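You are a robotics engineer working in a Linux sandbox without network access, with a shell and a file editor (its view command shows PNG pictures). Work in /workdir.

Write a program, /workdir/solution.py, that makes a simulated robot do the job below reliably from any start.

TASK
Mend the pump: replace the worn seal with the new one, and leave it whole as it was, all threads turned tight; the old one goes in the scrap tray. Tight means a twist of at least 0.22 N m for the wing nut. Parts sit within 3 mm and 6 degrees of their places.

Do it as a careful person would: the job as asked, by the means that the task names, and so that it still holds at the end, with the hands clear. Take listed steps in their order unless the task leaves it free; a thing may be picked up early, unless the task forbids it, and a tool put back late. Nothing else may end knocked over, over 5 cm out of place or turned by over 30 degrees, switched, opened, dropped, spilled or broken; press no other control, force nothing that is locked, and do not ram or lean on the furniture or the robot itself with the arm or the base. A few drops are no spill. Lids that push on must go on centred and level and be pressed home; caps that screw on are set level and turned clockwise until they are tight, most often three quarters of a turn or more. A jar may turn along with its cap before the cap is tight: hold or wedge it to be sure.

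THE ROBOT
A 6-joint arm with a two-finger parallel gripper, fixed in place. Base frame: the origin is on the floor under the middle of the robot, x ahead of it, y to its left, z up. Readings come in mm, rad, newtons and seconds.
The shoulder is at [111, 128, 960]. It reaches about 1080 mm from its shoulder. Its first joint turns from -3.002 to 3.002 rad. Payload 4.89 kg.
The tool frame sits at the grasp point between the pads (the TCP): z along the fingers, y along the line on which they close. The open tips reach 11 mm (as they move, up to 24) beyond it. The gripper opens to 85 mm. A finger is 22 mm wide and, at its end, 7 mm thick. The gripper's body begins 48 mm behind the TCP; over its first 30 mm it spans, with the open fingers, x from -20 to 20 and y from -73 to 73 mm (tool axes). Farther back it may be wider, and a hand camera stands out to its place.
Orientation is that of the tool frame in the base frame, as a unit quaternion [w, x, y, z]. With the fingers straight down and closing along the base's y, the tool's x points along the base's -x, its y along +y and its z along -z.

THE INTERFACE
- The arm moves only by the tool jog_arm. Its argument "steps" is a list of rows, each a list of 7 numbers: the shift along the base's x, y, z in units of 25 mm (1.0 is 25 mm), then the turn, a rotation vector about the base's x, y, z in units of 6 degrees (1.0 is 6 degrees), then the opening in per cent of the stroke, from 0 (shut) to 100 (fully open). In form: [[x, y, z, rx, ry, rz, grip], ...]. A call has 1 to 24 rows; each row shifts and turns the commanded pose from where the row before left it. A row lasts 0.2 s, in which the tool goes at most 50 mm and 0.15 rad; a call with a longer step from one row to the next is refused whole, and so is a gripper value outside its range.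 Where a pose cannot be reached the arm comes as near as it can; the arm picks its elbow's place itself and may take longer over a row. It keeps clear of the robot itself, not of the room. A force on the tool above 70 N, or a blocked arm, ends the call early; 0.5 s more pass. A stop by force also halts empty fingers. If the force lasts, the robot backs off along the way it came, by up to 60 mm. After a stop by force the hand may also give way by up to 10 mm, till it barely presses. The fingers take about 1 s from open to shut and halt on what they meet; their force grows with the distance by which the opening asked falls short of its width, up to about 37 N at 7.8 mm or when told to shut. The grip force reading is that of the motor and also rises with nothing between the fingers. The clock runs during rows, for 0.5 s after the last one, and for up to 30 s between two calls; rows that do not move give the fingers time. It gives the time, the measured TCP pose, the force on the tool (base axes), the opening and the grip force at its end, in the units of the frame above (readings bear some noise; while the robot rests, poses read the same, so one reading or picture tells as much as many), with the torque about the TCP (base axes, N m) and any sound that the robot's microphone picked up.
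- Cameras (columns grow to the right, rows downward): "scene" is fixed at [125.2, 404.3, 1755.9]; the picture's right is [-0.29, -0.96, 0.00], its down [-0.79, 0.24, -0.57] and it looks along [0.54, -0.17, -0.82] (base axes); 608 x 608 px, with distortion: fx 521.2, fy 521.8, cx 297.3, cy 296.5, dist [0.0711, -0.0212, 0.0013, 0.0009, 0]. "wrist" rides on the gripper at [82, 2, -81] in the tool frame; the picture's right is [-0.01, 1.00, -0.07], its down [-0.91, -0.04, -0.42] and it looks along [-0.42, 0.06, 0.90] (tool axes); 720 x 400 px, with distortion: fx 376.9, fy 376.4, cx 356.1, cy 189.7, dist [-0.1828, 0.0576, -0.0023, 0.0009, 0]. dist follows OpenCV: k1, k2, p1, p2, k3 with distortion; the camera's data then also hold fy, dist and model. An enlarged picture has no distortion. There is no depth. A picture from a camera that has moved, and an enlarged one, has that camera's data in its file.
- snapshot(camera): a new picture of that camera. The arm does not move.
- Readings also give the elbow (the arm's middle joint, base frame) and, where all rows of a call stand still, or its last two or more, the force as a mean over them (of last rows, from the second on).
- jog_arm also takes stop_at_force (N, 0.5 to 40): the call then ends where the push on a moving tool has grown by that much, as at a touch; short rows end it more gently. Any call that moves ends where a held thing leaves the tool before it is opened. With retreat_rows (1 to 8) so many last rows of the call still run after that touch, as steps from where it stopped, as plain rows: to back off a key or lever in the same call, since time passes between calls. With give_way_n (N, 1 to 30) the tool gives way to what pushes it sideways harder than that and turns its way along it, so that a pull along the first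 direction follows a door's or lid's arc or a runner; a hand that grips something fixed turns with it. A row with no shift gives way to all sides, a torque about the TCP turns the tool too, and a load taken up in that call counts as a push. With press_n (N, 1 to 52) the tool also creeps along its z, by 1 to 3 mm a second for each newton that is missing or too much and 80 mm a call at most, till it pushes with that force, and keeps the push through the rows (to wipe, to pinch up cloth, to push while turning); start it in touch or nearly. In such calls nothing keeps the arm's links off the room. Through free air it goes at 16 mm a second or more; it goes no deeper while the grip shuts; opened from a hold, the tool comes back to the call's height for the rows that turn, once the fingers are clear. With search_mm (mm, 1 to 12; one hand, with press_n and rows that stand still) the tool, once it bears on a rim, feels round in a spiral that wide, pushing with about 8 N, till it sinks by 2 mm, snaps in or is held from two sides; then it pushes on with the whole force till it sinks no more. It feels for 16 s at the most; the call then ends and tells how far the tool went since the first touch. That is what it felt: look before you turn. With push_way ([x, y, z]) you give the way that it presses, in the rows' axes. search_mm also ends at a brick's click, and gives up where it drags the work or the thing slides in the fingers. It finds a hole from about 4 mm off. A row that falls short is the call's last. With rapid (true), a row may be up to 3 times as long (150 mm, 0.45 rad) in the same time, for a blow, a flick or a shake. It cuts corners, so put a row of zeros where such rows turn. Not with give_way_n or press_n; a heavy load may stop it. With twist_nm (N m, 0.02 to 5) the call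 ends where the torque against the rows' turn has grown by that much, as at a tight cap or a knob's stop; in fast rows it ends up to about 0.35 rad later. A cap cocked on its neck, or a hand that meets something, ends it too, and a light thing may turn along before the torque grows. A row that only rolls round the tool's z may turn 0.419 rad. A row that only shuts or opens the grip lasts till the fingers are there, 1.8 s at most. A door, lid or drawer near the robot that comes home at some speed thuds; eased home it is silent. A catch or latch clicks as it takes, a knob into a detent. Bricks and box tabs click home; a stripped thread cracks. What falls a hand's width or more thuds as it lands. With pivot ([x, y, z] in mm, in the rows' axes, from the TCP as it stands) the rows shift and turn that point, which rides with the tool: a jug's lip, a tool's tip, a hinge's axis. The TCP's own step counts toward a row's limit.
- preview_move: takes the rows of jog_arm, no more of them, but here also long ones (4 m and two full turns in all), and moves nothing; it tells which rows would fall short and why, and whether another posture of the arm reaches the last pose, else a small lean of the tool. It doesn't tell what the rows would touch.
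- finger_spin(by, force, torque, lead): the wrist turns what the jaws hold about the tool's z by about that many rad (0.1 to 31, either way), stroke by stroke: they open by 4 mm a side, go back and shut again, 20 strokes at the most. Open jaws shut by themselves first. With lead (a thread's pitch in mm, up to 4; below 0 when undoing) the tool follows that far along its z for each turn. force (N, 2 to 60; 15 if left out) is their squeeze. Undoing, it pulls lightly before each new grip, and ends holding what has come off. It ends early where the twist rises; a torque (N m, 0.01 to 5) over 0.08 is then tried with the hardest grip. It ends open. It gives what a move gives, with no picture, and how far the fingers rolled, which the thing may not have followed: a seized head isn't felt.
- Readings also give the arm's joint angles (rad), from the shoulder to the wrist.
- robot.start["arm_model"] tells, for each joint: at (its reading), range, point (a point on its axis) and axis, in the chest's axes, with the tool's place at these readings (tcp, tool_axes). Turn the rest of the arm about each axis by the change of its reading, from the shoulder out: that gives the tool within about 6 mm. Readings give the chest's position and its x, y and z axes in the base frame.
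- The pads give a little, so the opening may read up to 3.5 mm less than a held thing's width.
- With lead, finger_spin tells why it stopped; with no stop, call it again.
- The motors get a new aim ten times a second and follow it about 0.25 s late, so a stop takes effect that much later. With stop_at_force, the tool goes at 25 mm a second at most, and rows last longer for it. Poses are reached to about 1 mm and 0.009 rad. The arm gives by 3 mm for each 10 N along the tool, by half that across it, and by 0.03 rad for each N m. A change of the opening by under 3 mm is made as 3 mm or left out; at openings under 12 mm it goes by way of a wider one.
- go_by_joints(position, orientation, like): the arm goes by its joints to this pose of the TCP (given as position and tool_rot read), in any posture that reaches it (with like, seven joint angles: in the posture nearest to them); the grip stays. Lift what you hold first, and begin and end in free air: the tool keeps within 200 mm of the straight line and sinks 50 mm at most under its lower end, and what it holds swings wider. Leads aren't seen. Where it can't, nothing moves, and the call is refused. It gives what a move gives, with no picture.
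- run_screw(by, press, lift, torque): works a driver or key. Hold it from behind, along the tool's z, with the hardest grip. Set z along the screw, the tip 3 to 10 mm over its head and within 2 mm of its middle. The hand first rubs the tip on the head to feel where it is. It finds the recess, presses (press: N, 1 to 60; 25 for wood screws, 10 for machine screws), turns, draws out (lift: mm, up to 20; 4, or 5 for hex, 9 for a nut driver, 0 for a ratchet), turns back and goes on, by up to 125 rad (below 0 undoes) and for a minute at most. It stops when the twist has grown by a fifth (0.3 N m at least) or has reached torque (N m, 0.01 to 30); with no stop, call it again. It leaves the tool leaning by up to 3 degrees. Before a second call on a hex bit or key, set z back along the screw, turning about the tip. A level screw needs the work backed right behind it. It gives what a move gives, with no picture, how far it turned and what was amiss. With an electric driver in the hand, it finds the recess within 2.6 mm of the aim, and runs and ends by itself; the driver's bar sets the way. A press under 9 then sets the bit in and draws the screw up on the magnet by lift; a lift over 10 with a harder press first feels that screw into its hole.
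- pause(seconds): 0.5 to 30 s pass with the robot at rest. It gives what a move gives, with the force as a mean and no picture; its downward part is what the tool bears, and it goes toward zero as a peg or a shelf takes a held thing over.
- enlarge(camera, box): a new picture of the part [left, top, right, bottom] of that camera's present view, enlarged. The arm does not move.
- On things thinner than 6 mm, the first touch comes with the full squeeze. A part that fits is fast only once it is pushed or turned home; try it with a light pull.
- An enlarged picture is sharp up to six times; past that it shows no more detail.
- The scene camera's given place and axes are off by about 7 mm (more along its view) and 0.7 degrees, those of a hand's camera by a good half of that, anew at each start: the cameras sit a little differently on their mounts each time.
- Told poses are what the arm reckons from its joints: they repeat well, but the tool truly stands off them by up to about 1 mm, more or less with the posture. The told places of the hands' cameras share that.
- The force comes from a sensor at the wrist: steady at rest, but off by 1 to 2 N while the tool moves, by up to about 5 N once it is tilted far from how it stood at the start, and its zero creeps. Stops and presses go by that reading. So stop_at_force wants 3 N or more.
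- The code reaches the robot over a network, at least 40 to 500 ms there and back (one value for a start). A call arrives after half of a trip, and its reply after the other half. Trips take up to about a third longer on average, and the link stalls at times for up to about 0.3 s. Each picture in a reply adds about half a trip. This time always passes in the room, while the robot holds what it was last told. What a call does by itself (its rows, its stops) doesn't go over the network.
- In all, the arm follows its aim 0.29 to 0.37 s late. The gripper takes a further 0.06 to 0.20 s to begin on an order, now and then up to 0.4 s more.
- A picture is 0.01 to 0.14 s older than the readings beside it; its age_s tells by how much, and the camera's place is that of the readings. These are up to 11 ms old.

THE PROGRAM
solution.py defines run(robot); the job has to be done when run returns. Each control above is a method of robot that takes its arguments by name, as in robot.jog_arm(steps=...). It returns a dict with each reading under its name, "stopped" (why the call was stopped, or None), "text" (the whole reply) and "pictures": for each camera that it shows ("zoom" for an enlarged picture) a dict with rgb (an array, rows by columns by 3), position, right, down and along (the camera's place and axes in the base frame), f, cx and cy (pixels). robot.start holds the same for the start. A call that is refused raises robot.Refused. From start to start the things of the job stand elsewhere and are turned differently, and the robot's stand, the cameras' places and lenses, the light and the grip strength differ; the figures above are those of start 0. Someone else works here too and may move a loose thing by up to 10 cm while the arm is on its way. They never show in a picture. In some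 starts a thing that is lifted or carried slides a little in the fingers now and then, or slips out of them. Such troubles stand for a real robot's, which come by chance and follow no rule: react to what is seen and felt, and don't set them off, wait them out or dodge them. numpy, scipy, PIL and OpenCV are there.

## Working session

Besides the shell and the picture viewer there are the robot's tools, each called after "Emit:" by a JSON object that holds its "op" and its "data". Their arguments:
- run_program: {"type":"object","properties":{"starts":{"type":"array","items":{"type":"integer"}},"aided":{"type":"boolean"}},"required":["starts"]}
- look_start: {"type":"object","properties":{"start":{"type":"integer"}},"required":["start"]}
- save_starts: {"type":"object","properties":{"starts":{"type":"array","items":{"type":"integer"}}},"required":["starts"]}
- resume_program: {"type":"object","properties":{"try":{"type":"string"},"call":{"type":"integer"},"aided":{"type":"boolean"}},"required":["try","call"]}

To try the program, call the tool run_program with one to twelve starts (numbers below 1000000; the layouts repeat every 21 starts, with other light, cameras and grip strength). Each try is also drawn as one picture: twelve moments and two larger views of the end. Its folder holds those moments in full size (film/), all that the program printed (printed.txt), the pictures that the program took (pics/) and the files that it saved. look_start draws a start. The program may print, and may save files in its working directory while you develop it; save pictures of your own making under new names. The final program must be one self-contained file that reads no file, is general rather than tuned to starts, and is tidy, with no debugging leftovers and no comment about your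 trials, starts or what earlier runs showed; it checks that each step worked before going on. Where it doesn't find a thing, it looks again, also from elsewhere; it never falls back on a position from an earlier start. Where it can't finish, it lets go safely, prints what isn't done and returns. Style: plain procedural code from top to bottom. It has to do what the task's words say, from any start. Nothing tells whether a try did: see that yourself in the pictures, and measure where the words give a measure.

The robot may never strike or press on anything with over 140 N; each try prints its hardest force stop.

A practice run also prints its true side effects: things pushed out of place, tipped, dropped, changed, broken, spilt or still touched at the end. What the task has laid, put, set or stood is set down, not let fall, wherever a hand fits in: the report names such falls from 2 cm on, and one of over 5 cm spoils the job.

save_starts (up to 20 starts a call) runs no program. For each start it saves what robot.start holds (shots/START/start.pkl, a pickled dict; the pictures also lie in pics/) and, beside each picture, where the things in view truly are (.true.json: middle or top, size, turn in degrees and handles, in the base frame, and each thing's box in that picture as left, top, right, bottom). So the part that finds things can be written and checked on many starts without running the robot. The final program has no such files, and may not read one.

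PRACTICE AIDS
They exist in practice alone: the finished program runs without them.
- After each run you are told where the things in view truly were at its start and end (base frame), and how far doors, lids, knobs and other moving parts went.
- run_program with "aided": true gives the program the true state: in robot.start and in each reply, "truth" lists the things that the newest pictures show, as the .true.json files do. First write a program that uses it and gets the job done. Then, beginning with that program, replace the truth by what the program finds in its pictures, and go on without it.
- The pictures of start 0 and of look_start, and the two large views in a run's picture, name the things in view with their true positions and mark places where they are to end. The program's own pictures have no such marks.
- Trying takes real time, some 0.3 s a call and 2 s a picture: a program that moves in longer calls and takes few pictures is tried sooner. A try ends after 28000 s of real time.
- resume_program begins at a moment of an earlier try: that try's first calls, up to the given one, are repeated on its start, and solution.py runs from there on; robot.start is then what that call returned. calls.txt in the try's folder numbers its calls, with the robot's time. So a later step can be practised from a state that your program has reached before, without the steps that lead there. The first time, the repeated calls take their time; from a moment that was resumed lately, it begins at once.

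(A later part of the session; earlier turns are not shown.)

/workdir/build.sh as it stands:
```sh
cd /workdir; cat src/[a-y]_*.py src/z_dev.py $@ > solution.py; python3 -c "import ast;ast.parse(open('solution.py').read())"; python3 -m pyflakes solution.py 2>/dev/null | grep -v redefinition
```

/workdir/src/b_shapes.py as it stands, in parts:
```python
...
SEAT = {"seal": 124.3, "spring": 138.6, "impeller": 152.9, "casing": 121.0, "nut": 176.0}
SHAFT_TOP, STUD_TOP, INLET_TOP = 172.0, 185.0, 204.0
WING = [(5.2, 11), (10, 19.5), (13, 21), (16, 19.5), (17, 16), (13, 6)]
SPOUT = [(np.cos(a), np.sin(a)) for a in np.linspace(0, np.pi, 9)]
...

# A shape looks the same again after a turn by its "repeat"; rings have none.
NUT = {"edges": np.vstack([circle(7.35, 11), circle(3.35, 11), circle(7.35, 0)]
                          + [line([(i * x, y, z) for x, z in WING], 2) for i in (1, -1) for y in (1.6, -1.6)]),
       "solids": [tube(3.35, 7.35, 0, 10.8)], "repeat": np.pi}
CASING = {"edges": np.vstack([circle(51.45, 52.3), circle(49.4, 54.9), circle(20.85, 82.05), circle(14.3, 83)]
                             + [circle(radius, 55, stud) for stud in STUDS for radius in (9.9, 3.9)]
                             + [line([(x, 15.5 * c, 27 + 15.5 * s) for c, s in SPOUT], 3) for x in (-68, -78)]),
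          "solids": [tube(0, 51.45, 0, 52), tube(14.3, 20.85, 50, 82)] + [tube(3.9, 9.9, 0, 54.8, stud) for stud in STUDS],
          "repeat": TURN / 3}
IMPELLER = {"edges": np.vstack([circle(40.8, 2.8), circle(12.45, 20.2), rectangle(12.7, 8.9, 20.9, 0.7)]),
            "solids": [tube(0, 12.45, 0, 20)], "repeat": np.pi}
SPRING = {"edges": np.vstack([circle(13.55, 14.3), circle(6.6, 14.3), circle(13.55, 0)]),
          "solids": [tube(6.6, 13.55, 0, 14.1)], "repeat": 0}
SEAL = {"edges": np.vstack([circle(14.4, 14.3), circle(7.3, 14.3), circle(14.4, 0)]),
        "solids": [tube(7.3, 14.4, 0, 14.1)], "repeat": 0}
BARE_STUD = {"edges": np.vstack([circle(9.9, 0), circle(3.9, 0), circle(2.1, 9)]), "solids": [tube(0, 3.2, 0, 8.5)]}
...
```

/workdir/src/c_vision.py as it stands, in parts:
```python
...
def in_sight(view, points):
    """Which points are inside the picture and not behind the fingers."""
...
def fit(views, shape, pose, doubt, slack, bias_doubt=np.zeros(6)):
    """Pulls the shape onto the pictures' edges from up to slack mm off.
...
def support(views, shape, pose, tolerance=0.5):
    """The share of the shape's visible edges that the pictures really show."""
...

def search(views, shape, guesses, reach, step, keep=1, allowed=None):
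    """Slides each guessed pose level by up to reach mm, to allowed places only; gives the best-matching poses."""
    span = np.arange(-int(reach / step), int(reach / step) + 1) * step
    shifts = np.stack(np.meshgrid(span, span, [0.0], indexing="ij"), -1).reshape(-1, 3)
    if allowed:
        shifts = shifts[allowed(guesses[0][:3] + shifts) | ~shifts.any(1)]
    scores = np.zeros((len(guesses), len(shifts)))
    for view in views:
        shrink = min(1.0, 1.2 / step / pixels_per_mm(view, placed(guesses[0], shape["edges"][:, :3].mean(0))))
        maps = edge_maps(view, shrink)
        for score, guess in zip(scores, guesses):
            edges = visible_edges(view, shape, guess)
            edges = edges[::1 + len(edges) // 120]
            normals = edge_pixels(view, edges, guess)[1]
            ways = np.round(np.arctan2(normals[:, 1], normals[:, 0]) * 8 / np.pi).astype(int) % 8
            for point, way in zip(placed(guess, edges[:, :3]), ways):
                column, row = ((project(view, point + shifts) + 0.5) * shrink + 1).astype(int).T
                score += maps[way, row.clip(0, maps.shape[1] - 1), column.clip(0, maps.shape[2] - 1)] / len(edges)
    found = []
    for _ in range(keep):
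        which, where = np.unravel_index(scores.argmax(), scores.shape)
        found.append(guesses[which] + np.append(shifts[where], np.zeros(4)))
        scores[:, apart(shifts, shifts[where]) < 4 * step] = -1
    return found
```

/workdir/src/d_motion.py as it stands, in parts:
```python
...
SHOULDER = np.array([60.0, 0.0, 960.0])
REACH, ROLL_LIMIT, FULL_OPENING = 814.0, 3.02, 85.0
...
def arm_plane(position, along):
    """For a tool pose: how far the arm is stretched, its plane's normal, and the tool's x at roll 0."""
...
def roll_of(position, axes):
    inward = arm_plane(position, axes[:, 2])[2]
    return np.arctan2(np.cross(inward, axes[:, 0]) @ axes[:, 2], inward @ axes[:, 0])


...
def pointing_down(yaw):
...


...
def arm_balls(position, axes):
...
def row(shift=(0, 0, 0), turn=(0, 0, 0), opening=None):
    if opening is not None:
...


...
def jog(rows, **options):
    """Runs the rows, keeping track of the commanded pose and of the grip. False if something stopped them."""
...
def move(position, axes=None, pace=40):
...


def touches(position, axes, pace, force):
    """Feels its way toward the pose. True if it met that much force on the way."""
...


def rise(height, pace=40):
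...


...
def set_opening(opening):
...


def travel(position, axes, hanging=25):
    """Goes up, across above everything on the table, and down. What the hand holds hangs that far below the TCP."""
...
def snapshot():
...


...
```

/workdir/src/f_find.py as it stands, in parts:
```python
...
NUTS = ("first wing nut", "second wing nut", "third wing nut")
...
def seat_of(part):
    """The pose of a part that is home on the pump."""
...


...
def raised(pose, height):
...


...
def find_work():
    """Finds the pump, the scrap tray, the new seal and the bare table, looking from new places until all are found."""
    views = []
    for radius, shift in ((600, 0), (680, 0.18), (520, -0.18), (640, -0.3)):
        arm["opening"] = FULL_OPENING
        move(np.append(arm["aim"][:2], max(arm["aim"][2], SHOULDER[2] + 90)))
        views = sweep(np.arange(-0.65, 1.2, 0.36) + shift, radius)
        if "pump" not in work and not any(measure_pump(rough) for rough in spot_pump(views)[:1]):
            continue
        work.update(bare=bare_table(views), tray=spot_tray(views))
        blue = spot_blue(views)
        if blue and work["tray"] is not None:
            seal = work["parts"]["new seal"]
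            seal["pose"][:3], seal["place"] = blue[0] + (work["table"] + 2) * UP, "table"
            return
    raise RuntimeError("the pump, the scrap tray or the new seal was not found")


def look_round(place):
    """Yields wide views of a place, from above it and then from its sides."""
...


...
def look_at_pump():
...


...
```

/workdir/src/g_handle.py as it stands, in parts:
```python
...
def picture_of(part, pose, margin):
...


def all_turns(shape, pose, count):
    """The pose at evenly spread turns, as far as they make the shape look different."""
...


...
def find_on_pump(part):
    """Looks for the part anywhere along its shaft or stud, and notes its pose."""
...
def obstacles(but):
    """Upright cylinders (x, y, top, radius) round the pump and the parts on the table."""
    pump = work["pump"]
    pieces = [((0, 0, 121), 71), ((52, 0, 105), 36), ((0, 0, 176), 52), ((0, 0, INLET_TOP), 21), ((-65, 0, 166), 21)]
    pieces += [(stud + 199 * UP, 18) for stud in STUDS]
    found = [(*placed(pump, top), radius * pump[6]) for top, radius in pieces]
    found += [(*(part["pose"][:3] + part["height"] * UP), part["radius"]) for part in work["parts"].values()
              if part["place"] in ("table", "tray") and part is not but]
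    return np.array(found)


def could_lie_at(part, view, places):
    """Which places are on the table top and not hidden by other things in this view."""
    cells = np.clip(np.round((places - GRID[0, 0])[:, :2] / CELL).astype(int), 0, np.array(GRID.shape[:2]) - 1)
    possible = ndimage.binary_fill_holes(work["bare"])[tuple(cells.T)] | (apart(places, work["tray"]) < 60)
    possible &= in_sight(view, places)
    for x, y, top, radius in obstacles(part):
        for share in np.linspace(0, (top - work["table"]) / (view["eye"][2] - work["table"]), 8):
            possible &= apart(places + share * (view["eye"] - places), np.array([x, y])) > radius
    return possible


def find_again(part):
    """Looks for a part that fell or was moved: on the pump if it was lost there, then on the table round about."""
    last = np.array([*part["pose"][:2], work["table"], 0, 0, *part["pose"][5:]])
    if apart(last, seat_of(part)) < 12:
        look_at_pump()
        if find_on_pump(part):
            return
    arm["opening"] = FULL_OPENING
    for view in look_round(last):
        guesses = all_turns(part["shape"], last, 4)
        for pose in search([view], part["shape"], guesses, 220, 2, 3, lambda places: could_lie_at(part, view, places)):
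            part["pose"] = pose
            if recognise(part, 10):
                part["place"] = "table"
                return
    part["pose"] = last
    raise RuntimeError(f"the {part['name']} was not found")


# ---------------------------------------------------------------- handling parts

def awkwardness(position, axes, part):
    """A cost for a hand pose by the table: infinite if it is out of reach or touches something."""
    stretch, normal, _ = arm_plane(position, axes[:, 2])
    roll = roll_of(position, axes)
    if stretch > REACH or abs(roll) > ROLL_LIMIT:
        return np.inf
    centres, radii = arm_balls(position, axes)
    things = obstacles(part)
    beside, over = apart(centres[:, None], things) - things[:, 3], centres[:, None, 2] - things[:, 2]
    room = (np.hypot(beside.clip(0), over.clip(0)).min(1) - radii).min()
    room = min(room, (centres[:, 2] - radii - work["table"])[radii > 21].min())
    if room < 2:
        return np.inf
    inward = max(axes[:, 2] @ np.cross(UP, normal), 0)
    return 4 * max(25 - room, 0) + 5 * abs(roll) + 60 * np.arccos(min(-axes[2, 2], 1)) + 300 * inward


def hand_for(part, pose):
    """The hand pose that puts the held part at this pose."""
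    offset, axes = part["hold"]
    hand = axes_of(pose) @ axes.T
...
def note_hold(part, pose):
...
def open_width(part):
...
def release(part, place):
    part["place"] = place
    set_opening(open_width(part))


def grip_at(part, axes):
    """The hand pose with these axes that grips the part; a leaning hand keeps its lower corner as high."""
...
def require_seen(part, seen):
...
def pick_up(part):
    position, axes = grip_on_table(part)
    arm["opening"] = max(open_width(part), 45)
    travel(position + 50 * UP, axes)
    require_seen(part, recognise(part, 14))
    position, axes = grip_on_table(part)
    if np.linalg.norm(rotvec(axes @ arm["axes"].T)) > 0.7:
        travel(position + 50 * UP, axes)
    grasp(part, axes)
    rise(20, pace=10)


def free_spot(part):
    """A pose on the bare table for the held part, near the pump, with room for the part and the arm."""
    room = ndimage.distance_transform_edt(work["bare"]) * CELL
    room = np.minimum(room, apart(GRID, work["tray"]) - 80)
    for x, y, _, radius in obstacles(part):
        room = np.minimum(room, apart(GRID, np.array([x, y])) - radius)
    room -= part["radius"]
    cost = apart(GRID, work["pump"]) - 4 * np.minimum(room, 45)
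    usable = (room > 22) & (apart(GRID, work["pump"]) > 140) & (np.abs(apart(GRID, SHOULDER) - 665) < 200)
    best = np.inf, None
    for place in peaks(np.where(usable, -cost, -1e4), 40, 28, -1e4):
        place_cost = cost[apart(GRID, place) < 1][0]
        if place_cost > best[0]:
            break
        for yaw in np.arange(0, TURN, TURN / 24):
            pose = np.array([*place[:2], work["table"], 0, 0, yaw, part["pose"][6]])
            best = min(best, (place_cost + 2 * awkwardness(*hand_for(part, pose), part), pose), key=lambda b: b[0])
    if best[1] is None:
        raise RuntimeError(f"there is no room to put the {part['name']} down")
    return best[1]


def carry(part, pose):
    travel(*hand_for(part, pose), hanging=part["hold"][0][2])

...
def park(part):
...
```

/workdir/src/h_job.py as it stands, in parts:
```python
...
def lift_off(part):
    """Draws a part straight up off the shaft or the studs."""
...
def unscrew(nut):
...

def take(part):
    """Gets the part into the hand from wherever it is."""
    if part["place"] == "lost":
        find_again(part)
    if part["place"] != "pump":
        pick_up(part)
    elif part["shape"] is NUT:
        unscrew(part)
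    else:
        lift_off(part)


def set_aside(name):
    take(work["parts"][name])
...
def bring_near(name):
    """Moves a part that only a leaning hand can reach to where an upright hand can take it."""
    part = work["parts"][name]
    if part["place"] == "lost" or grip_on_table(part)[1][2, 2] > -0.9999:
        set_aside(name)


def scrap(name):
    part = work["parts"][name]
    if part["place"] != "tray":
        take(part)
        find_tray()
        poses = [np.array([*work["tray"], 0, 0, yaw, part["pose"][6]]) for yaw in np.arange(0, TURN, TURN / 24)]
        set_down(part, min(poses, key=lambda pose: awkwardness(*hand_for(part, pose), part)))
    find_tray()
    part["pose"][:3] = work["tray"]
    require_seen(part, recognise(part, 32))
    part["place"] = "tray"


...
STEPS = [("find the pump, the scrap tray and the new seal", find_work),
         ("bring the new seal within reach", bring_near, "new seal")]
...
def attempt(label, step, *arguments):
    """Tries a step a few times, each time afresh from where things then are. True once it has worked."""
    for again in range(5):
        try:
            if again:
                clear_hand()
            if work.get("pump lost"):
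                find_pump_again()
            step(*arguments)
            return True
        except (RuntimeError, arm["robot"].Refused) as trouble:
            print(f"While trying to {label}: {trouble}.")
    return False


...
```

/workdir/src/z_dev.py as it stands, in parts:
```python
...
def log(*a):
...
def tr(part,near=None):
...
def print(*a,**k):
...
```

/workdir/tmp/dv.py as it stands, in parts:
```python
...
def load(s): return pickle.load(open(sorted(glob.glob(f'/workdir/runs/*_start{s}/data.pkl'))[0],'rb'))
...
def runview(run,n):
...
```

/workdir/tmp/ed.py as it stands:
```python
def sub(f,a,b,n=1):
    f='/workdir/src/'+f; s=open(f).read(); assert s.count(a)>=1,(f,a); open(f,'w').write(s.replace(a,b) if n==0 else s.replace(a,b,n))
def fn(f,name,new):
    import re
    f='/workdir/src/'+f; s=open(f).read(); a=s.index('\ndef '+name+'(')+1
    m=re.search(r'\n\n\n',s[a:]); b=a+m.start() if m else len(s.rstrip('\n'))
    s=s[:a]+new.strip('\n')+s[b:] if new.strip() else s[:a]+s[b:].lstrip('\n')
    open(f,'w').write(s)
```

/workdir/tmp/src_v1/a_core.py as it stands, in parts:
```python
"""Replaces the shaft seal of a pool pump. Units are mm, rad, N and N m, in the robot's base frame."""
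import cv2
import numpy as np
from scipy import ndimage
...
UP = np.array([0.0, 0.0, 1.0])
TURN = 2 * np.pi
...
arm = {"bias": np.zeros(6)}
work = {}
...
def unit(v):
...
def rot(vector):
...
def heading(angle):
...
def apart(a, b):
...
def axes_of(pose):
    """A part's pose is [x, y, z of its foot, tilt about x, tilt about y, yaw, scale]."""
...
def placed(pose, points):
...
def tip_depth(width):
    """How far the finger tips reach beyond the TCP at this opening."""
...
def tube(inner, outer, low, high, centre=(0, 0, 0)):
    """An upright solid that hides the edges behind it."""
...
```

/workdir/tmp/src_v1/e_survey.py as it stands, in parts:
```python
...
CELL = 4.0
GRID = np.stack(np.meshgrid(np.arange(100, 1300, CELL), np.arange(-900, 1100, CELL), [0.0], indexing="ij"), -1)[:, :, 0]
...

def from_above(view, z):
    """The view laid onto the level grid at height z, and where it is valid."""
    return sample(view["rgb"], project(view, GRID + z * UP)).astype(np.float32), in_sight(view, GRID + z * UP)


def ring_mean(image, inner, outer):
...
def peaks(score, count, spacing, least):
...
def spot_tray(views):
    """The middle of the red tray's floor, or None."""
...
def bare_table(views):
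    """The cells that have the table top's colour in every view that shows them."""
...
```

```bash
cd /workdir && cp -r src src_021 && cat > tmp/e1.py <<'E'
exec(open('/workdir/tmp/ed.py').read())
sub('b_shapes.py','WING = [(5.2, 11), (10, 19.5), (13, 21), (16, 19.5), (17, 16), (13, 6)]','WING = [(5.3, 11), (9.2, 19.3), (11, 20.7), (14.5, 20.7), (16.6, 19), (17.3, 16), (16, 7), (7.5, 2.5)]')
sub('b_shapes.py','''# A shape looks the same again after a turn by its "repeat"; rings have none.
''','''# A shape looks the same again after a turn by its "repeat"; rings have none.
# "sides" are the ways (tilt, height of the foot, roll) in which it can lie when it has fallen over.
''')
sub('b_shapes.py','for y in (1.6, -1.6)]),','for y in (1.8, -1.8)]),')
sub('b_shapes.py','''       "solids": [tube(3.35, 7.35, 0, 10.8)], "repeat": np.pi}''','''       "solids": [tube(3.35, 7.35, 0, 10.8)]
       + [tube(0, 1.9, x / 2, min(2 * x, 20), (i * x, 0)) for i in (1, -1) for x in range(7, 17, 2)],
       "repeat": np.pi, "sides": [(1.57, 7.35, -0.3), (1.57, 7.35, 0), (1.57, 7.35, 0.3), (2.09, 11.9, 0)]}''')
sub('b_shapes.py','"repeat": TURN / 3}','"repeat": TURN / 3, "sides": []}')
sub('b_shapes.py','[tube(0, 12.45, 0, 20)], "repeat": np.pi}','[tube(0, 12.45, 0, 20)], "repeat": np.pi, "sides": []}')
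sub('b_shapes.py','13.55, 0, 14.1)], "repeat": 0}','13.55, 0, 14.1)], "repeat": 0, "sides": [(1.57, 13.55, 0)]}')
sub('b_shapes.py','14.4, 0, 14.1)], "repeat": 0}','14.4, 0, 14.1)], "repeat": 0, "sides": [(1.57, 14.4, 0)]}')

# search gives one pose
sub('c_vision.py','''def search(views, shape, guesses, reach, step, keep=1, allowed=None):
    """Slides each guessed pose level by up to reach mm, to allowed places only; gives the best-matching poses."""''','''def search(views, shape, guesses, reach, step, taken=()):
    """Slides each guessed pose level by up to reach mm, but not to places that are taken; gives the best match."""''')
sub('c_vision.py','''    if allowed:
        shifts = shifts[allowed(guesses[0][:3] + shifts) | ~shifts.any(1)]
''','')
sub('c_vision.py','''    found = []
    for _ in range(keep):
        which, where = np.unravel_index(scores.argmax(), scores.shape)
        found.append(guesses[which] + np.append(shifts[where], np.zeros(4)))
        scores[:, apart(shifts, shifts[where]) < 4 * step] = -1
    return found''','''    for place in taken:
        scores[:, apart(guesses[0][:3] + shifts, place) < 8] = -1
    which, where = np.unravel_index(scores.argmax(), scores.shape)
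    return guesses[which] + np.append(shifts[where], np.zeros(4))''')
import re,glob
for f in glob.glob('/workdir/src/[e-h]_*.py'):
    s=open(f).read(); out=''; i=0
    while True:
        j=s.find('search(',i)
        if j<0: break
        d=0;k=j+6
        while True:
            d+={'(':1,')':-1}.get(s[k],0); k+=1
            if d==0: break
        out+=s[i:k]; i=k+3 if s[k:k+3]=='[0]' else k
    open(f,'w').write(out+s[i:])

sub('e_survey.py','''def from_above(view, z):''','''def cells_of(places):
    return tuple(np.clip(np.round((places - GRID[0, 0])[..., :2] / CELL).astype(int), 0, np.array(GRID.shape[:2]) - 1).T)


def from_above(view, z):''')
open('/workdir/src/e_survey.py','a').write('''

def table_top(bare):
    """The cells of the whole table top, including those that things cover or hide."""
    hull = cv2.convexHull(cv2.findNonZero(bare.astype(np.uint8)))
    return cv2.fillConvexPoly(np.zeros(bare.shape, np.uint8), hull, 1) > 0
''')
sub('f_find.py','''        work.update(bare=bare_table(views), tray=spot_tray(views))
''','''        bare = bare_table(views)
        work.update(bare=bare, bench=table_top(bare), tray=spot_tray(views))
''')
sub('f_find.py','''        arm["opening"] = FULL_OPENING
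        move(np.append(arm["aim"][:2], max(arm["aim"][2], SHOULDER[2] + 90)))
        views = sweep(np.arange(-0.65, 1.2, 0.36) + shift, radius)
''','''        views = list(sweep(radius, shift))
''')
fn('e_survey.py','sweep','''
def sweep(radius, shift):
    """Yields wide views from high up, along an arc in front of the robot."""
    arm["opening"] = FULL_OPENING
    move(np.append(arm["aim"][:2], max(arm["aim"][2], SHOULDER[2] + 90)))
    for azimuth in np.arange(-0.65, 1.2, 0.36) + shift:
        position = SHOULDER + radius * heading(azimuth) + 220 * UP
        move(position, rot(0.1 * heading(azimuth - TURN / 4)) @ pointing_down(azimuth + np.pi))
        yield snapshot()
''')

fn('g_handle.py','recognise','''
def loose_parts(but):
    return [part for part in work["parts"].values() if part["place"] in ("table", "tray") and part["name"] != but["name"]]


def recognise(part, reach, least=0.4):
    """Looks for the part standing within reach mm of where it is thought to be, and corrects its pose."""
    shape, pose = part["shape"], part["pose"]
    views = [picture_of(part, pose, reach + 4)]
    if reach > 5:
        pose = search(views, shape, all_turns(shape, pose, 12), reach, 0.8, [other["pose"] for other in loose_parts(part)])
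        pose = search(views, shape, all_turns(shape, pose, 48), 0.5, 0.5)
    else:
        pose = search(views, shape, [pose], reach, 0.6)
    pose = fit(views, shape, pose, [2, 2, 0, 0, 0, 0.2, 0], 1.3)
    if support(views, shape, pose) < least:
        return False
    part["pose"] = pose
    return True


def recognise_fallen(part, place, reach):
    """Looks for the part on its foot or on its side within reach mm of a place on some surface, and notes its pose."""
    shape, scale = part["shape"], part["pose"][6]
    part["pose"], part["floor"] = np.array([*place, 0, 0, 0, scale]), place[2]
    if recognise(part, reach, 0.45 if shape is CASING else 0.65):
        return True
    guesses = [np.array([*(place - 0.45 * part["height"] * heading(way) + height * scale * UP),
                         *(tilt * heading(way + TURN / 4))[:2], way + TURN / 4 + roll, scale])
               for tilt, height, roll in shape["sides"] for way in np.arange(0, TURN, TURN / 36)]
    if not guesses:
        return False
    views = [picture_of(part, part["pose"], reach + 4)]
    part["pose"] = fit(views, shape, search(views, shape, guesses, reach, 1), [2, 2, 1, 0.1, 0.1, 0.1, 0], 1.6)
    return support(views, shape, part["pose"]) > 0.6


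def lies(part):
    return np.hypot(*part["pose"][3:5]) > 0.8
''')
sub('g_handle.py','''    found += [(*(part["pose"][:3] + part["height"] * UP), part["radius"]) for part in work["parts"].values()
              if part["place"] in ("table", "tray") and part is not but]
''','''    found += [(*(part["pose"][:3] + part["height"] * UP), part["radius"]) for part in loose_parts(but)]
''')
fn('g_handle.py','could_lie_at','''
def spot_strays(part, view, last):
    """Places where this view shows something of the part's size that is not accounted for, the likeliest first."""
    level = work["table"] + part["height"] / 2
    rgb, seen = from_above(view, level)
    for x, y, top, radius in obstacles(part):
        for share in np.linspace(0, max(top - level, 0) / (view["eye"][2] - level), 8):
            seen &= apart(GRID + share * (view["eye"] - GRID), np.array([x, y])) > 0.85 * radius
    size = min(part["radius"], 55)
    change = np.log((rgb + 10) / (cv2.medianBlur(rgb.astype(np.uint8), 2 * int(2 * size / CELL) + 1) + 10.0))
    odd = np.clip(np.abs(change.mean(2)) + 2 * np.ptp(change, axis=2) - 0.2, 0, 0.6) * (seen & work["bench"])
    likely = (0.4 + 0.6 * ring_mean(work["bare"], 0, size)) / (1 + apart(GRID, last) / 400)
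    places = peaks(ring_mean(odd, 0, size) * likely * seen, 4, size + 12, 0.03)
    return [place + (work["tray"][2] if apart(place, work["tray"]) < 52 else work["table"]) * UP for place in places]
''')
fn('g_handle.py','find_again','''
def places_to_look(part, last):
    """Moves the hand about and yields the places in its sight, each with a reach, where a lost part may be."""
    arm["opening"] = FULL_OPENING
    deck = SEAT["nut"] if work["parts"]["casing"]["place"] == "pump" else SEAT["casing"]
    tried = []
    for view in itertools.chain(look_round(last), sweep(680, 0)):
        for place in spot_strays(part, view, last):
            if sum(apart(place, other) < 12 for other in tried) < 2:
                tried.append(place)
                yield place, 8 + part["radius"] / 2
        if part["shape"]["sides"] and max(apart(last, work["pump"]), apart(arm["position"], work["pump"]) - 60) < 110:
            yield placed(work["pump"], deck * UP), 60


def find_again(part):
    """Looks for a part that fell or was moved: on its shaft or stud if it was lost there, then round about."""
    last = part["pose"].copy()
    if apart(last, seat_of(part)) < 12:
        look_at_pump()
        if find_on_pump(part):
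            return
    if not any(recognise_fallen(part, place, reach) for place, reach in places_to_look(part, last)):
        part["pose"] = last
        raise RuntimeError(f"the {part['name']} was not found")
    part["place"] = "table"
''')
sub('a_core.py','import cv2\n','import itertools\n\nimport cv2\n')
fn('g_handle.py','awkwardness','''
def awkwardness(position, axes, part):
    """A cost for a hand pose by the table: over CRAMPED if it may brush something, infinite if it cannot be."""
    stretch, normal, _ = arm_plane(position, axes[:, 2])
    roll = roll_of(position, axes)
    if stretch > REACH or abs(roll) > ROLL_LIMIT:
        return np.inf
    centres, radii = arm_balls(position, axes)
    things, heights = obstacles(part), centres[:, 2] - radii - work["table"]
    beside, over = apart(centres[:, None], things) - things[:, 3], centres[:, None, 2] - things[:, 2]
    room = (np.hypot(beside.clip(0), over.clip(0)).min(1) - radii).min()
    if room < -8 or heights[radii > 21].min() < 2:
        return np.inf
    room = min(room, heights[radii > 21].min())
    low = cells_of(centres[(heights < 150) & (radii > 40) & (apart(centres, position) > 60)])
    over_things = np.sum(work["bench"][low] & ~work["bare"][low])
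    inward = max(axes[:, 2] @ np.cross(UP, normal), 0)
    return (CRAMPED * (room < 2) + 4 * max(25 - room, 0) + 20 * over_things + 5 * abs(roll)
            + 60 * np.arccos(min(-axes[2, 2], 1)) + 300 * inward)
''')
sub('g_handle.py','''handling parts

def awk''','''handling parts

CRAMPED = 1000


def awk''')
fn('g_handle.py','grip_on_table','''
def grip_on_table(part, limit=CRAMPED):
    """The best hand pose for a part on the table, upright if that can be, else leaning. None if there is no room."""
    yaws = part["pose"][5] + np.arange(0, TURN, np.pi if part["shape"]["repeat"] else TURN / 72)
    for leans in ([0], np.arange(-1.15, 1.16, 0.05)):
        grips = [grip_at(part, pointing_down(yaw) @ rot([0, lean, 0])) for yaw in yaws for lean in leans]
        costs = [awkwardness(*grip, part) for grip in grips]
        if min(costs) < limit:
            return grips[int(np.argmin(costs))]
    return None
''')
sub('g_handle.py','''    part["place"] = place
    set_opening(open_width(part))''','''    part["place"] = place
    set_opening(min(max(open_width(part), arm["width"] + 12), FULL_OPENING))''')
sub('g_handle.py','''    require_seen(part, recognise(part, 14))
    position, axes = grip_on_table(part)
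''','''    require_seen(part, recognise(part, 14))
    position, axes = grip_on_table(part) or grip_at(part, axes)
''')
fn('g_handle.py','free_spot','''
def free_spot(part):
    """A pose on the bare table for the held part, near the pump and away from the edge, with room for the arm."""
    room = ndimage.distance_transform_edt(work["bare"]) * CELL
    room = np.minimum(room, apart(GRID, work["tray"]) - 80)
    for x, y, _, radius in obstacles(part):
        room = np.minimum(room, apart(GRID, np.array([x, y])) - radius)
    room -= part["radius"]
    edge = ndimage.distance_transform_edt(work["bench"]) * CELL
    cost = apart(GRID, work["pump"]) - 4 * np.minimum(room, 45) - 2 * np.minimum(edge, 140)
    usable = (room > 22) & (apart(GRID, work["pump"]) > 140) & (np.abs(apart(GRID, SHOULDER) - 665) < 200)
    best = np.inf, None
    for place in peaks(np.where(usable, -cost, -1e4), 150, 24, -1e4):
        if cost[cells_of(place)] > best[0]:
            break
        for yaw in np.arange(0, TURN, TURN / 24):
            pose = np.array([*place[:2], work["table"], 0, 0, yaw, part["pose"][6]])
            effort = awkwardness(*hand_for(part, pose), part)
            if effort < CRAMPED and cost[cells_of(place)] + 2 * effort < best[0]:
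                best = cost[cells_of(place)] + 2 * effort, pose
    if best[1] is None:
        raise RuntimeError(f"there is no room to put the {part['name']} down")
    return best[1]
''')
open('/workdir/src/g_handle.py','a').write('''

def under(part):
    """The point of the surface under the middle of a part, however it lies."""
    middle = part["pose"][:3] + 0.45 * part["height"] * axes_of(part["pose"])[:, 2]
    return np.append(middle[:2], part["floor"] if lies(part) else part["pose"][2])


def tipping_grip(part):
    """The upright hand pose across a part on its side that leaves its foot standing out from the fingers."""
    way = unit(axes_of(part["pose"])[:, 2] * [1, 1, 0])
    position = under(part) + max(0.5 * part["height"], 8) * way + tip_depth(2 * part["radius"]) * UP
    return position, pointing_down(np.arctan2(way[1], way[0]))


def rearrange(part):
    """Takes a part that cannot be gripped properly to a free spot, if possible tipping it back onto its foot."""
    tipping = lies(part) and awkwardness(*tipping_grip(part), part) < CRAMPED
    lump = dict(part, shape={"repeat": 0}, pose=np.array([*under(part), 0, 0, 0, part["pose"][6]]))
    grip = tipping_grip(part) if tipping else grip_on_table(lump) or grip_on_table(lump, np.inf)
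    if not grip:
        raise RuntimeError(f"the {part['name']} cannot be reached")
    position, axes = grip
    arm["opening"] = max(open_width(part), 48)
    travel(np.append(position[:2], work["top"] + 47), axes)
    touches(position + 40 * UP, axes, 5, 8)
    require_seen(part, recognise_fallen(part, under(part), 12))
    position, lump["pose"][:3] = position + under(part) - lump["pose"][:3], under(part)
    if touches(position - 10 * lies(part) * UP, axes, 2.5, 5):
        rise(2.5)
    set_opening(0)
    require_seen(part, arm["width"] > 2)
    if tipping:
        lump["pose"][:2] = part["pose"][:2]
    note_hold(part, lump["pose"])
    # Set down by a hand that leans this far, the part drops the rest of the way onto its foot.
    part["hold"], part["match"] = (part["hold"][0], rot([0, -1.2 * tipping, 0]) @ part["hold"][1]), 0
    rise(30, pace=10)
    park(part)
    part["place"] = "lost"
''')
fn('h_job.py','take','''
def take(part):
    """Gets the part into the hand from wherever it is."""
    for _ in range(5):
        if part["place"] == "lost":
            find_again(part)
        if part["place"] == "pump":
            return unscrew(part) if part["shape"] is NUT else lift_off(part)
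        if not lies(part) and grip_on_table(part):
            return pick_up(part)
        rearrange(part)
    raise RuntimeError(f"the {part['name']} does not get back on its foot")
''')
sub('h_job.py','''    if part["place"] == "lost" or grip_on_table(part)[1][2, 2] > -0.9999:
''','''    grip = part["place"] == "table" and grip_on_table(part)
    if not grip or grip[1][2, 2] > -0.9999:
''')
sub('h_job.py','for again in range(5):','for again in range(7):')
E
python3 tmp/e1.py; sed -i -E 's/(search\(\[v\],sh,\[t\],12,1\))\[0\]/\1/' tmp/dv.py; grep -n "search(" src/*.py | grep "\[0\]"; cat > tmp/t1.py <<'E'
exec(open('/workdir/tmp/dv.py').read())
def st(r,c):
    i,n,a,w=pickle.load(open(f'/workdir/runs/{r}/ck{c:02d}.pkl','rb')); work.update(w); work['bench']=table_top(work['bare'])
    for p in work['parts'].values(): p['shape']=globals()[p['kind'].upper()]
    return n
for r,c,n,name,true,last in (('021_start8',13,439,'third wing nut',(623,246),(745,200)),('021_start6',4,200,'third wing nut',(721,75),(785,57))):
    st(r,c); v=runview(r,n); t=time.time(); P=spot_strays(work['parts'][name],v,np.array(last)); print([round(apart(p,np.array(true))) for p in P],time.time()-t)
for s in (0,2,4,7,8,9,11):
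    r=f'021_start{s}'; n0=st(r,8); out=[]
    for n in sorted(int(f[:-4]) for f in os.listdir(f'/workdir/runs/{r}/v')):
        if n0<n<n0+35:
            v=runview(r,n)
            if v['rgb'].shape[1]!=840: continue
            for p in work['parts'].values():
                if p['place']=='table' and in_sight(v,p['pose'][None,:3]+8*UP)[0]:
                    P=spot_strays(p,v,p['pose'][:3]+[60,60,0]); d=[apart(q,p['pose']) for q in P]
                    out.append(f"{p['kind'][:3]}:{np.argmin(d)}/{min(d):.0f}" if d else p['kind']+':none')
            break
    print(s,*out)
E
python3 tmp/t1.py
```

```text
[2, 100, 297, 521] 0.21138334274291992
[3, 378, 275, 308] 0.19968175888061523
0 spr:0/9 sea:3/4
2 nut:1/5 nut:0/0 nut:3/66 cas:1/38 imp:0/10 spr:0/4
4 nut:1/8 nut:0/9 sea:0/4
7 nut:2/4 spr:0/1
8 nut:3/5 nut:2/7 nut:3/9 imp:0/6
9 nut:0/9 nut:2/4 sea:0/8
11 nut:1/4 spr:0/4
```

```bash
cd /workdir && cat > tmp/e1.py <<'E'
exec(open('/workdir/tmp/ed.py').read())
sub('g_handle.py','(0.4 + 0.6 * ring_mean','(0.25 + 0.75 * ring_mean')
sub('g_handle.py','* likely * seen, 4, size + 12, 0.03)','* likely * seen, 10, size + 12, 0.025)')
sub('g_handle.py','''        for place in spot_strays(part, view, last):
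            if sum(apart(place, other) < 12 for other in tried) < 2:
                tried.append(place)
                yield place, 8 + part["radius"] / 2
''','''        places = [place for place in spot_strays(part, view, last) if sum(apart(place, old) < 12 for old in tried) < 2]
        tried += places[:4]
        for place in places[:4]:
            yield place, 8 + part["radius"] / 2
''')
E
python3 tmp/e1.py; cat > tmp/x_drop.py <<'E'

def drop(name,mode):
    part=work['parts'][name]
    if part['place']!='hand': take(part)
    spot=free_spot(part); way=unit((spot-work['pump'])[:3]*[1,1,0])
    if mode=='lean':
        h=part['hold']; part['hold']=h[0],rot([0,-1.15,0])@h[1]; carry(part,raised(free_spot(part),30))
    if mode=='high': carry(part,raised(spot,200))
    if mode=='near': spot[:3]=work['pump'][:3]+95*way; carry(part,raised(spot,225))
    if mode=='deck': spot[:3]=placed(work['pump'],[0,0,INLET_TOP])+40*way; carry(part,raised(spot,12))
    part['place']='lost'; part['pose'][:2]=arm['position'][:2]; set_opening(70); jog([row()]*8); rise(60)
    log('!!! dropped',name,mode,arm['position'])
def regain(name):
    take(work['parts'][name])
_rf=recognise_fallen
def recognise_fallen(part,place,reach):
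    r=_rf(part,place,reach)
    if r: log('!!! found',part['name'],under(part),'lies',lies(part),tr(part))
    return r
del STEPS[2:]
for n,ms in ((NUTS[0],('lean','near','deck')),(NUTS[1],('high','near')),('new seal',('high','near','lean'))):
    for m in ms: STEPS+=[(f'drop {n} {m}',drop,n,m),(f'regain {n} {m}',regain,n)]
    STEPS+=[('clear'+n,clear_hand)]
E
sh build.sh tmp/x_drop.py; python3 -c "import solution"
```

```text
(no output)
```

Emit:
{"op": "run_program", "data": {"starts": [12,13,14,15,16,17,18,19], "aided": true}}

```text
start 12: the program ran to its end; ended at 1722 s after 847 calls; force stops 0; side effects: none; picture: runs/022_start12/film.png
truly, at the start (base frame, mm): pool pump motor middle [713.0, 358.0, 818.0], turned -114.0 degrees; new seal middle [857.0, 248.0, 744.0], turned 156.0 degrees; pump casing middle [705.0, 361.0, 880.0], turned -114.0 degrees; wing nut middle [759.0, 338.0, 902.0], turned 22.0 degrees; wing nut middle [704.0, 412.0, 902.0], turned -84.0 degrees; wing nut middle [667.0, 327.0, 901.0], turned -114.0 degrees; tray top [500.0, 639.0, 739.0], turned -41.0 degrees
truly, at the end (base frame, mm): pool pump motor middle [713.0, 358.0, 818.0], turned -114.0 degrees; new seal middle [857.0, 248.0, 744.0], turned 156.0 degrees; pump casing middle [705.0, 361.0, 880.0], turned -114.0 degrees; wing nut middle [609.0, 455.0, 742.0], turned -98.0 degrees; wing nut middle [704.0, 412.0, 902.0], turned -84.0 degrees; wing nut middle [667.0, 327.0, 901.0], turned -114.0 degrees; tray top [500.0, 651.0, 739.0], turned -41.0 degrees; scrap tray middle [500.0, 651.0, 748.0], turned -41.0 degrees; seal card middle [873.0, 257.0, 737.0], turned 2.0 degrees
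While trying to regain first wing nut lean: the first wing nut does not get back on its foot.
While trying to regain first wing nut lean: the first wing nut is not where it was.
While trying to regain first wing nut lean: the first wing nut does not get back on its foot.
While trying to regain first wing nut lean: the first wing nut does not get back on its foot.
While trying to regain first wing nut lean: the first wing nut is not where it was.
While trying to regain first wing nut lean: the first wing nut does not get back on its foot.
While trying to regain first wing nut lean: the first wing nut does not get back on its foot.
Not done: regain first wing nut lean; drop first wing nut near; regain first wing nut near; drop first wing nut deck; regain first wing nut deck; clearfirst wing nut; drop second wing nut high; regain second wing nut high; drop second wing nut near; regain second wing nut near; clearsecond wing nut; drop new seal high; regain new seal high; drop new seal near; regain new seal near; drop new seal lean; regain new seal lean; clearnew seal.

start 13: the program ran to its end; ended at 221 s after 107 calls; force stops 8, the hardest at 374 N; side effects: pp tray was pushed out of place; pp nut1 was turned back after it was tightened; pressed on ply bench with the arm or base; picture: runs/022_start13/film.png
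truly, at the start (base frame, mm): pool pump motor middle [763.0, 229.0, 833.0], turned -45.0 degrees; new seal middle [1097.0, 88.0, 758.0], turned 43.0 degrees; pump casing middle [757.0, 224.0, 897.0], turned -45.0 degrees; wing nut middle [799.0, 266.0, 918.0], turned -45.0 degrees; wing nut middle [708.0, 241.0, 918.0], turned -45.0 degrees; wing nut middle [774.0, 174.0, 918.0], turned -45.0 degrees; tray top [649.0, 499.0, 754.0], turned -30.0 degrees
truly, at the end (base frame, mm): pool pump motor middle [823.0, 131.0, 833.0], turned -46.0 degrees; new seal middle [647.0, 312.0, 756.0], turned 60.0 degrees; pump casing middle [817.0, 125.0, 897.0], turned -46.0 degrees; wing nut middle [811.0, 405.0, 756.0], turned 120.0 degrees; wing nut middle [768.0, 144.0, 918.0], turned -24.0 degrees; wing nut middle [834.0, 76.0, 918.0], turned -46.0 degrees; seal card middle [1104.0, 86.0, 751.0], turned -78.0 degrees; pump leaflet middle [1241.0, 271.0, 883.0], turned -47.0 degrees
While trying to drop first wing nut lean: the arm was stopped (stopped in row 1: the force on the tool passed its limit at 185 N (the readings are from after the stop); the commanded pose is now the measured one).
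While trying to drop first wing nut lean: the arm was stopped (stopped in row 1: the force on the tool passed its limit at 107 N (the readings are from after the stop); the commanded pose is now the measured one).
While trying to drop first wing nut lean: the arm was stopped (stopped in row 1: the force on the tool passed its limit at 374 N (the readings are from after the stop); the commanded pose is now the measured one).
While trying to drop first wing nut lean: the arm was stopped (stopped in row 1: the force on the tool passed its limit at 327 N (the readings are from after the stop); the commanded pose is now the measured one).
While trying to drop first wing nut lean: the arm was stopped (stopped in row 1: the force on the tool passed its limit at 126 N (the readings are from after the stop); the commanded pose is now the measured one).
While trying to drop first wing nut lean: the arm was stopped (stopped in row 4: the force on the tool passed its limit at 143 N (the readings are from after the stop); the commanded pose is now the measured one).
While trying to drop first wing nut lean: the arm was stopped (stopped in row 1: the force on the tool passed its limit at 280 N (the readings are from after the stop); the commanded pose is now the measured one).
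Not done: drop first wing nut lean; regain first wing nut lean; drop first wing nut near; regain first wing nut near; drop first wing nut deck; regain first wing nut deck; clearfirst wing nut; drop second wing nut high; regain second wing nut high; drop second wing nut near; regain second wing nut near; clearsecond wing nut; drop new seal high; regain new seal high; drop new seal near; regain new seal near; drop new seal lean; regain new seal lean; clearnew seal.

start 14: the program ran to its end; ended at 790 s after 427 calls; force stops 0; side effects: none; picture: runs/022_start14/film.png
truly, at the start (base frame, mm): pool pump motor middle [767.0, 447.0, 823.0], turned -123.0 degrees; new seal middle [892.0, 237.0, 745.0], turned -47.0 degrees; pump casing middle [760.0, 452.0, 888.0], turned -123.0 degrees; wing nut middle [811.0, 418.0, 912.0], turned 55.0 degrees; wing nut middle [767.0, 505.0, 910.0], turned -123.0 degrees; wing nut middle [713.0, 424.0, 910.0], turned -123.0 degrees; tray top [618.0, 591.0, 740.0], turned -55.0 degrees
truly, at the end (base frame, mm): pool pump motor middle [767.0, 447.0, 823.0], turned -123.0 degrees; new seal middle [652.0, 364.0, 743.0], turned -32.0 degrees; pump casing middle [759.0, 452.0, 888.0], turned -123.0 degrees; wing nut middle [624.0, 436.0, 746.0], turned -151.0 degrees; wing nut middle [721.0, 316.0, 746.0], turned -165.0 degrees; wing nut middle [713.0, 424.0, 910.0], turned -123.0 degrees; tray top [618.0, 591.0, 740.0], turned -55.0 degrees; scrap tray middle [618.0, 591.0, 748.0], turned -55.0 degrees; seal card middle [890.0, 244.0, 738.0], turned -7.0 degrees
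While trying to regain first wing nut lean: the first wing nut slipped out of the fingers.
The pump is mended.

start 15: the program ran to its end; ended at 1776 s after 1088 calls; force stops 4, the hardest at 353 N; side effects: pressed on ply bench with the arm or base; picture: runs/022_start15/film.png
truly, at the start (base frame, mm): pool pump motor middle [791.0, -22.0, 831.0], turned 4.0 degrees; new seal middle [1009.0, -6.0, 746.0], turned -100.0 degrees; pump casing middle [792.0, -31.0, 901.0], turned 4.0 degrees; wing nut middle [788.0, 35.0, 927.0], turned 33.0 degrees; wing nut middle [741.0, -60.0, 928.0], turned 19.0 degrees; wing nut middle [847.0, -53.0, 927.0], turned 147.0 degrees; tray top [721.0, 380.0, 741.0], turned -77.0 degrees
truly, at the end (base frame, mm): pool pump motor middle [810.0, -77.0, 831.0], turned -6.0 degrees; new seal middle [700.0, 80.0, 744.0], turned -153.0 degrees; pump casing middle [810.0, -87.0, 901.0], turned -6.0 degrees; wing nut middle [753.0, -106.0, 928.0], turned 9.0 degrees; wing nut middle [859.0, -117.0, 927.0], turned 137.0 degrees; tray top [721.0, 380.0, 741.0], turned -77.0 degrees; white mailer right inner wall middle [345.0, 697.0, 738.0], turned to 0.0 degrees (shut 90.0, open 0.0)
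truly, parts that move: white mailer right inner wall turns from 90 (shut) to 0 (open) degrees: 0 at the start, 0 to 0 on the way, 0 at the end
While trying to drop first wing nut lean: the arm was stopped (stopped in row 1: the arm was blocked (forearm on something outside); the commanded pose is now the measured one).
While trying to drop first wing nut lean: the arm was stopped (stopped in row 2: the arm was blocked (forearm on something outside); the commanded pose is now the measured one).
While trying to drop first wing nut lean: the arm was stopped (stopped in row 2: the force on the tool passed its limit at 108 N (the readings are from after the stop); the commanded pose is now the measured one).
While trying to drop first wing nut lean: the arm was stopped (stopped in row 2: the force on the tool passed its limit at 107 N (the readings are from after the stop); the commanded pose is now the measured one).
While trying to drop first wing nut lean: the arm was stopped (stopped in row 1: the arm was blocked (forearm on something outside); the commanded pose is now the measured one).
While trying to drop first wing nut lean: the arm was stopped (stopped in row 1: the arm was blocked (arm near the robot's body); the commanded pose is now the measured one).
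While trying to regain first wing nut deck: the first wing nut was not found.
While trying to regain first wing nut deck: the first wing nut was not found.
While trying to regain first wing nut deck: the first wing nut is not where it was.
While trying to regain first wing nut deck: the first wing nut was not found.
While trying to regain first wing nut deck: the first wing nut was not found.
While trying to regain first wing nut deck: the first wing nut was not found.
While trying to regain first wing nut deck: the first wing nut was not found.
Not done: regain first wing nut deck; clearfirst wing nut; drop second wing nut high; regain second wing nut high; drop second wing nut near; regain second wing nut near; clearsecond wing nut; drop new seal high; regain new seal high; drop new seal near; regain new seal near; drop new seal lean; regain new seal lean; clearnew seal.

start 16: the program ran to its end; ended at 1961 s after 905 calls; force stops 0; side effects: none; picture: runs/022_start16/film.png
truly, at the start (base frame, mm): pool pump motor middle [812.0, -248.0, 832.0], turned -119.0 degrees; new seal middle [784.0, -598.0, 753.0], turned -74.0 degrees; pump casing middle [805.0, -244.0, 898.0], turned -119.0 degrees; wing nut middle [859.0, -274.0, 922.0], turned -18.0 degrees; wing nut middle [808.0, -189.0, 922.0], turned -46.0 degrees; wing nut middle [760.0, -276.0, 920.0], turned -119.0 degrees; tray top [918.0, -53.0, 748.0], turned -90.0 degrees
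truly, at the end (base frame, mm): pool pump motor middle [812.0, -248.0, 832.0], turned -119.0 degrees; new seal middle [763.0, -112.0, 751.0], turned -53.0 degrees; pump casing middle [805.0, -244.0, 898.0], turned -119.0 degrees; wing nut middle [729.0, -379.0, 754.0], turned -22.0 degrees; wing nut middle [808.0, -189.0, 922.0], turned -46.0 degrees; wing nut middle [760.0, -276.0, 920.0], turned -119.0 degrees; tray top [918.0, -53.0, 748.0], turned -90.0 degrees; seal card middle [801.0, -589.0, 745.0], turned -126.0 degrees
While trying to regain first wing nut lean: the first wing nut does not get back on its foot.
While trying to regain first wing nut lean: the first wing nut does not get back on its foot.
While trying to regain first wing nut lean: the first wing nut does not get back on its foot.
While trying to regain first wing nut lean: the first wing nut does not get back on its foot.
While trying to regain first wing nut lean: the first wing nut does not get back on its foot.
While trying to regain first wing nut lean: the first wing nut does not get back on its foot.
While trying to regain first wing nut lean: the first wing nut does not get back on its foot.
Not done: regain first wing nut lean; drop first wing nut near; regain first wing nut near; drop first wing nut deck; regain first wing nut deck; clearfirst wing nut; drop second wing nut high; regain second wing nut high; drop second wing nut near; regain second wing nut near; clearsecond wing nut; drop new seal high; regain new seal high; drop new seal near; regain new seal near; drop new seal lean; regain new seal lean; clearnew seal.

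start 17: the program ran to its end; ended at 429 s after 207 calls; force stops 0; side effects: none; picture: runs/022_start17/film.png
truly, at the start (base frame, mm): pool pump motor middle [866.0, 198.0, 839.0], turned -5.0 degrees; new seal middle [1102.0, 175.0, 756.0], turned -172.0 degrees; pump casing middle [865.0, 189.0, 908.0], turned -5.0 degrees; wing nut middle [871.0, 254.0, 932.0], turned -5.0 degrees; wing nut middle [811.0, 169.0, 933.0], turned 79.0 degrees; wing nut middle [915.0, 160.0, 933.0], turned -79.0 degrees; tray top [784.0, 354.0, 751.0], turned 77.0 degrees
truly, at the end (base frame, mm): pool pump motor middle [866.0, 198.0, 839.0], turned -5.0 degrees; new seal middle [727.0, 228.0, 754.0], turned -161.0 degrees; pump casing middle [865.0, 189.0, 908.0], turned -5.0 degrees; wing nut middle [797.0, 259.0, 757.0], turned -149.0 degrees; wing nut middle [811.0, 169.0, 933.0], turned 79.0 degrees; wing nut middle [915.0, 160.0, 933.0], turned -79.0 degrees; tray top [784.0, 354.0, 751.0], turned 77.0 degrees; scrap tray middle [784.0, 354.0, 759.0], turned 77.0 degrees; pump leaflet middle [1120.0, 427.0, 875.0], turned -48.0 degrees; seal card middle [1108.0, 172.0, 748.0], turned -70.0 degrees
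While trying to regain first wing nut near: the first wing nut is not where it was.
While trying to regain first wing nut near: the first wing nut is not where it was.
While trying to regain first wing nut near: the first wing nut is not where it was.
While trying to regain first wing nut near: the first wing nut is not where it was.
While trying to regain first wing nut near: the first wing nut is not where it was.
While trying to regain first wing nut near: the first wing nut is not where it was.
While trying to regain first wing nut near: the first wing nut is not where it was.
Not done: regain first wing nut near; drop first wing nut deck; regain first wing nut deck; clearfirst wing nut; drop second wing nut high; regain second wing nut high; drop second wing nut near; regain second wing nut near; clearsecond wing nut; drop new seal high; regain new seal high; drop new seal near; regain new seal near; drop new seal lean; regain new seal lean; clearnew seal.

start 18: the program ran to its end; ended at 199 s after 85 calls; force stops 2, the hardest at 180 N; side effects: pressed on ply bench with the arm or base; picture: runs/022_start18/film.png
truly, at the start (base frame, mm): pool pump motor middle [826.0, -194.0, 822.0], turned -86.0 degrees; new seal middle [871.0, -408.0, 746.0], turned -63.0 degrees; brass impeller middle [822.0, -195.0, 887.0], turned -86.0 degrees; pump casing middle [817.0, -195.0, 886.0], turned -86.0 degrees; wing nut middle [878.0, -191.0, 909.0], turned 137.0 degrees; wing nut middle [792.0, -148.0, 908.0], turned 2.0 degrees; wing nut middle [798.0, -244.0, 908.0], turned -86.0 degrees; tray top [905.0, 142.0, 741.0], turned -99.0 degrees
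truly, at the end (base frame, mm): pool pump motor middle [779.0, -204.0, 822.0], turned -63.0 degrees; new seal middle [871.0, -408.0, 746.0], turned -63.0 degrees; brass impeller middle [776.0, -205.0, 887.0], turned -64.0 degrees; pump casing middle [772.0, -208.0, 886.0], turned -63.0 degrees; wing nut middle [838.0, -110.0, 743.0], turned -78.0 degrees; wing nut middle [730.0, -175.0, 908.0], turned 25.0 degrees; wing nut middle [773.0, -261.0, 908.0], turned -63.0 degrees; tray top [906.0, 142.0, 741.0], turned -100.0 degrees; scrap tray middle [906.0, 142.0, 749.0], turned -100.0 degrees
While trying to drop first wing nut lean: the arm was stopped (stopped in row 2: the arm was blocked (forearm on something outside); the commanded pose is now the measured one).
While trying to drop first wing nut lean: the arm was stopped (stopped in row 2: the arm was blocked (forearm on something outside); the commanded pose is now the measured one).
While trying to drop first wing nut lean: the first wing nut cannot be reached.
While trying to drop first wing nut lean: the first wing nut cannot be reached.
While trying to drop first wing nut lean: the first wing nut cannot be reached.
While trying to drop first wing nut lean: the first wing nut cannot be reached.
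While trying to drop first wing nut lean: the first wing nut cannot be reached.
Not done: drop first wing nut lean; regain first wing nut lean; drop first wing nut near; regain first wing nut near; drop first wing nut deck; regain first wing nut deck; clearfirst wing nut; drop second wing nut high; regain second wing nut high; drop second wing nut near; regain second wing nut near; clearsecond wing nut; drop new seal high; regain new seal high; drop new seal near; regain new seal near; drop new seal lean; regain new seal lean; clearnew seal.

start 19: the program ran to its end; ended at 321 s after 151 calls; force stops 7, the hardest at 474 N; side effects: pressed on ply bench with the arm or base; picture: runs/022_start19/film.png
truly, at the start (base frame, mm): pool pump motor middle [696.0, 403.0, 824.0], turned -11.0 degrees; new seal middle [867.0, 239.0, 748.0], turned -123.0 degrees; pump casing middle [694.0, 395.0, 888.0], turned -11.0 degrees; wing nut middle [705.0, 454.0, 911.0], turned 17.0 degrees; wing nut middle [643.0, 381.0, 911.0], turned -124.0 degrees; wing nut middle [737.0, 364.0, 910.0], turned -11.0 degrees; tray top [504.0, 646.0, 743.0], turned -33.0 degrees
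truly, at the end (base frame, mm): pool pump motor middle [742.0, 371.0, 824.0], turned -32.0 degrees; new seal middle [867.0, 239.0, 748.0], turned -123.0 degrees; pump casing middle [737.0, 364.0, 888.0], turned -32.0 degrees; wing nut middle [729.0, 254.0, 749.0], turned 170.0 degrees; wing nut middle [685.0, 370.0, 911.0], turned -145.0 degrees; wing nut middle [766.0, 320.0, 910.0], turned -35.0 degrees; tray top [515.0, 657.0, 743.0], turned -32.0 degrees; seal card middle [880.0, 254.0, 740.0], turned -6.0 degrees; pump leaflet middle [986.0, 566.0, 868.0], turned -39.0 degrees
While trying to regain first wing nut lean: the arm was stopped (stopped in row 2: the arm was blocked; the commanded pose is now the measured one).
While trying to regain first wing nut lean: no surface was felt under the first wing nut.
While trying to regain first wing nut lean: the arm was stopped (stopped in row 4: the force on the tool passed its limit at 94 N (the readings are from after the stop); the commanded pose is now the measured one).
While trying to regain first wing nut lean: the arm was stopped (stopped in row 4: the force on the tool passed its limit at 130 N (the readings are from after the stop); the commanded pose is now the measured one).
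While trying to regain first wing nut lean: the arm was stopped (stopped in row 4: the force on the tool passed its limit at 474 N (the readings are from after the stop); the commanded pose is now the measured one).
While trying to regain first wing nut lean: the arm was stopped (stopped in row 4: the force on the tool passed its limit at 120 N (the readings are from after the stop); the commanded pose is now the measured one).
While trying to regain first wing nut lean: the arm was stopped (stopped in row 1: the force on the tool passed its limit at 70 N (the readings are from after the stop); the commanded pose is now the measured one).
Not done: regain first wing nut lean; drop first wing nut near; regain first wing nut near; drop first wing nut deck; regain first wing nut deck; clearfirst wing nut; drop second wing nut high; regain second wing nut high; drop second wing nut near; regain second wing nut near; clearsecond wing nut; drop new seal high; regain new seal high; drop new seal near; regain new seal near; drop new seal lean; regain new seal lean; clearnew seal.
```

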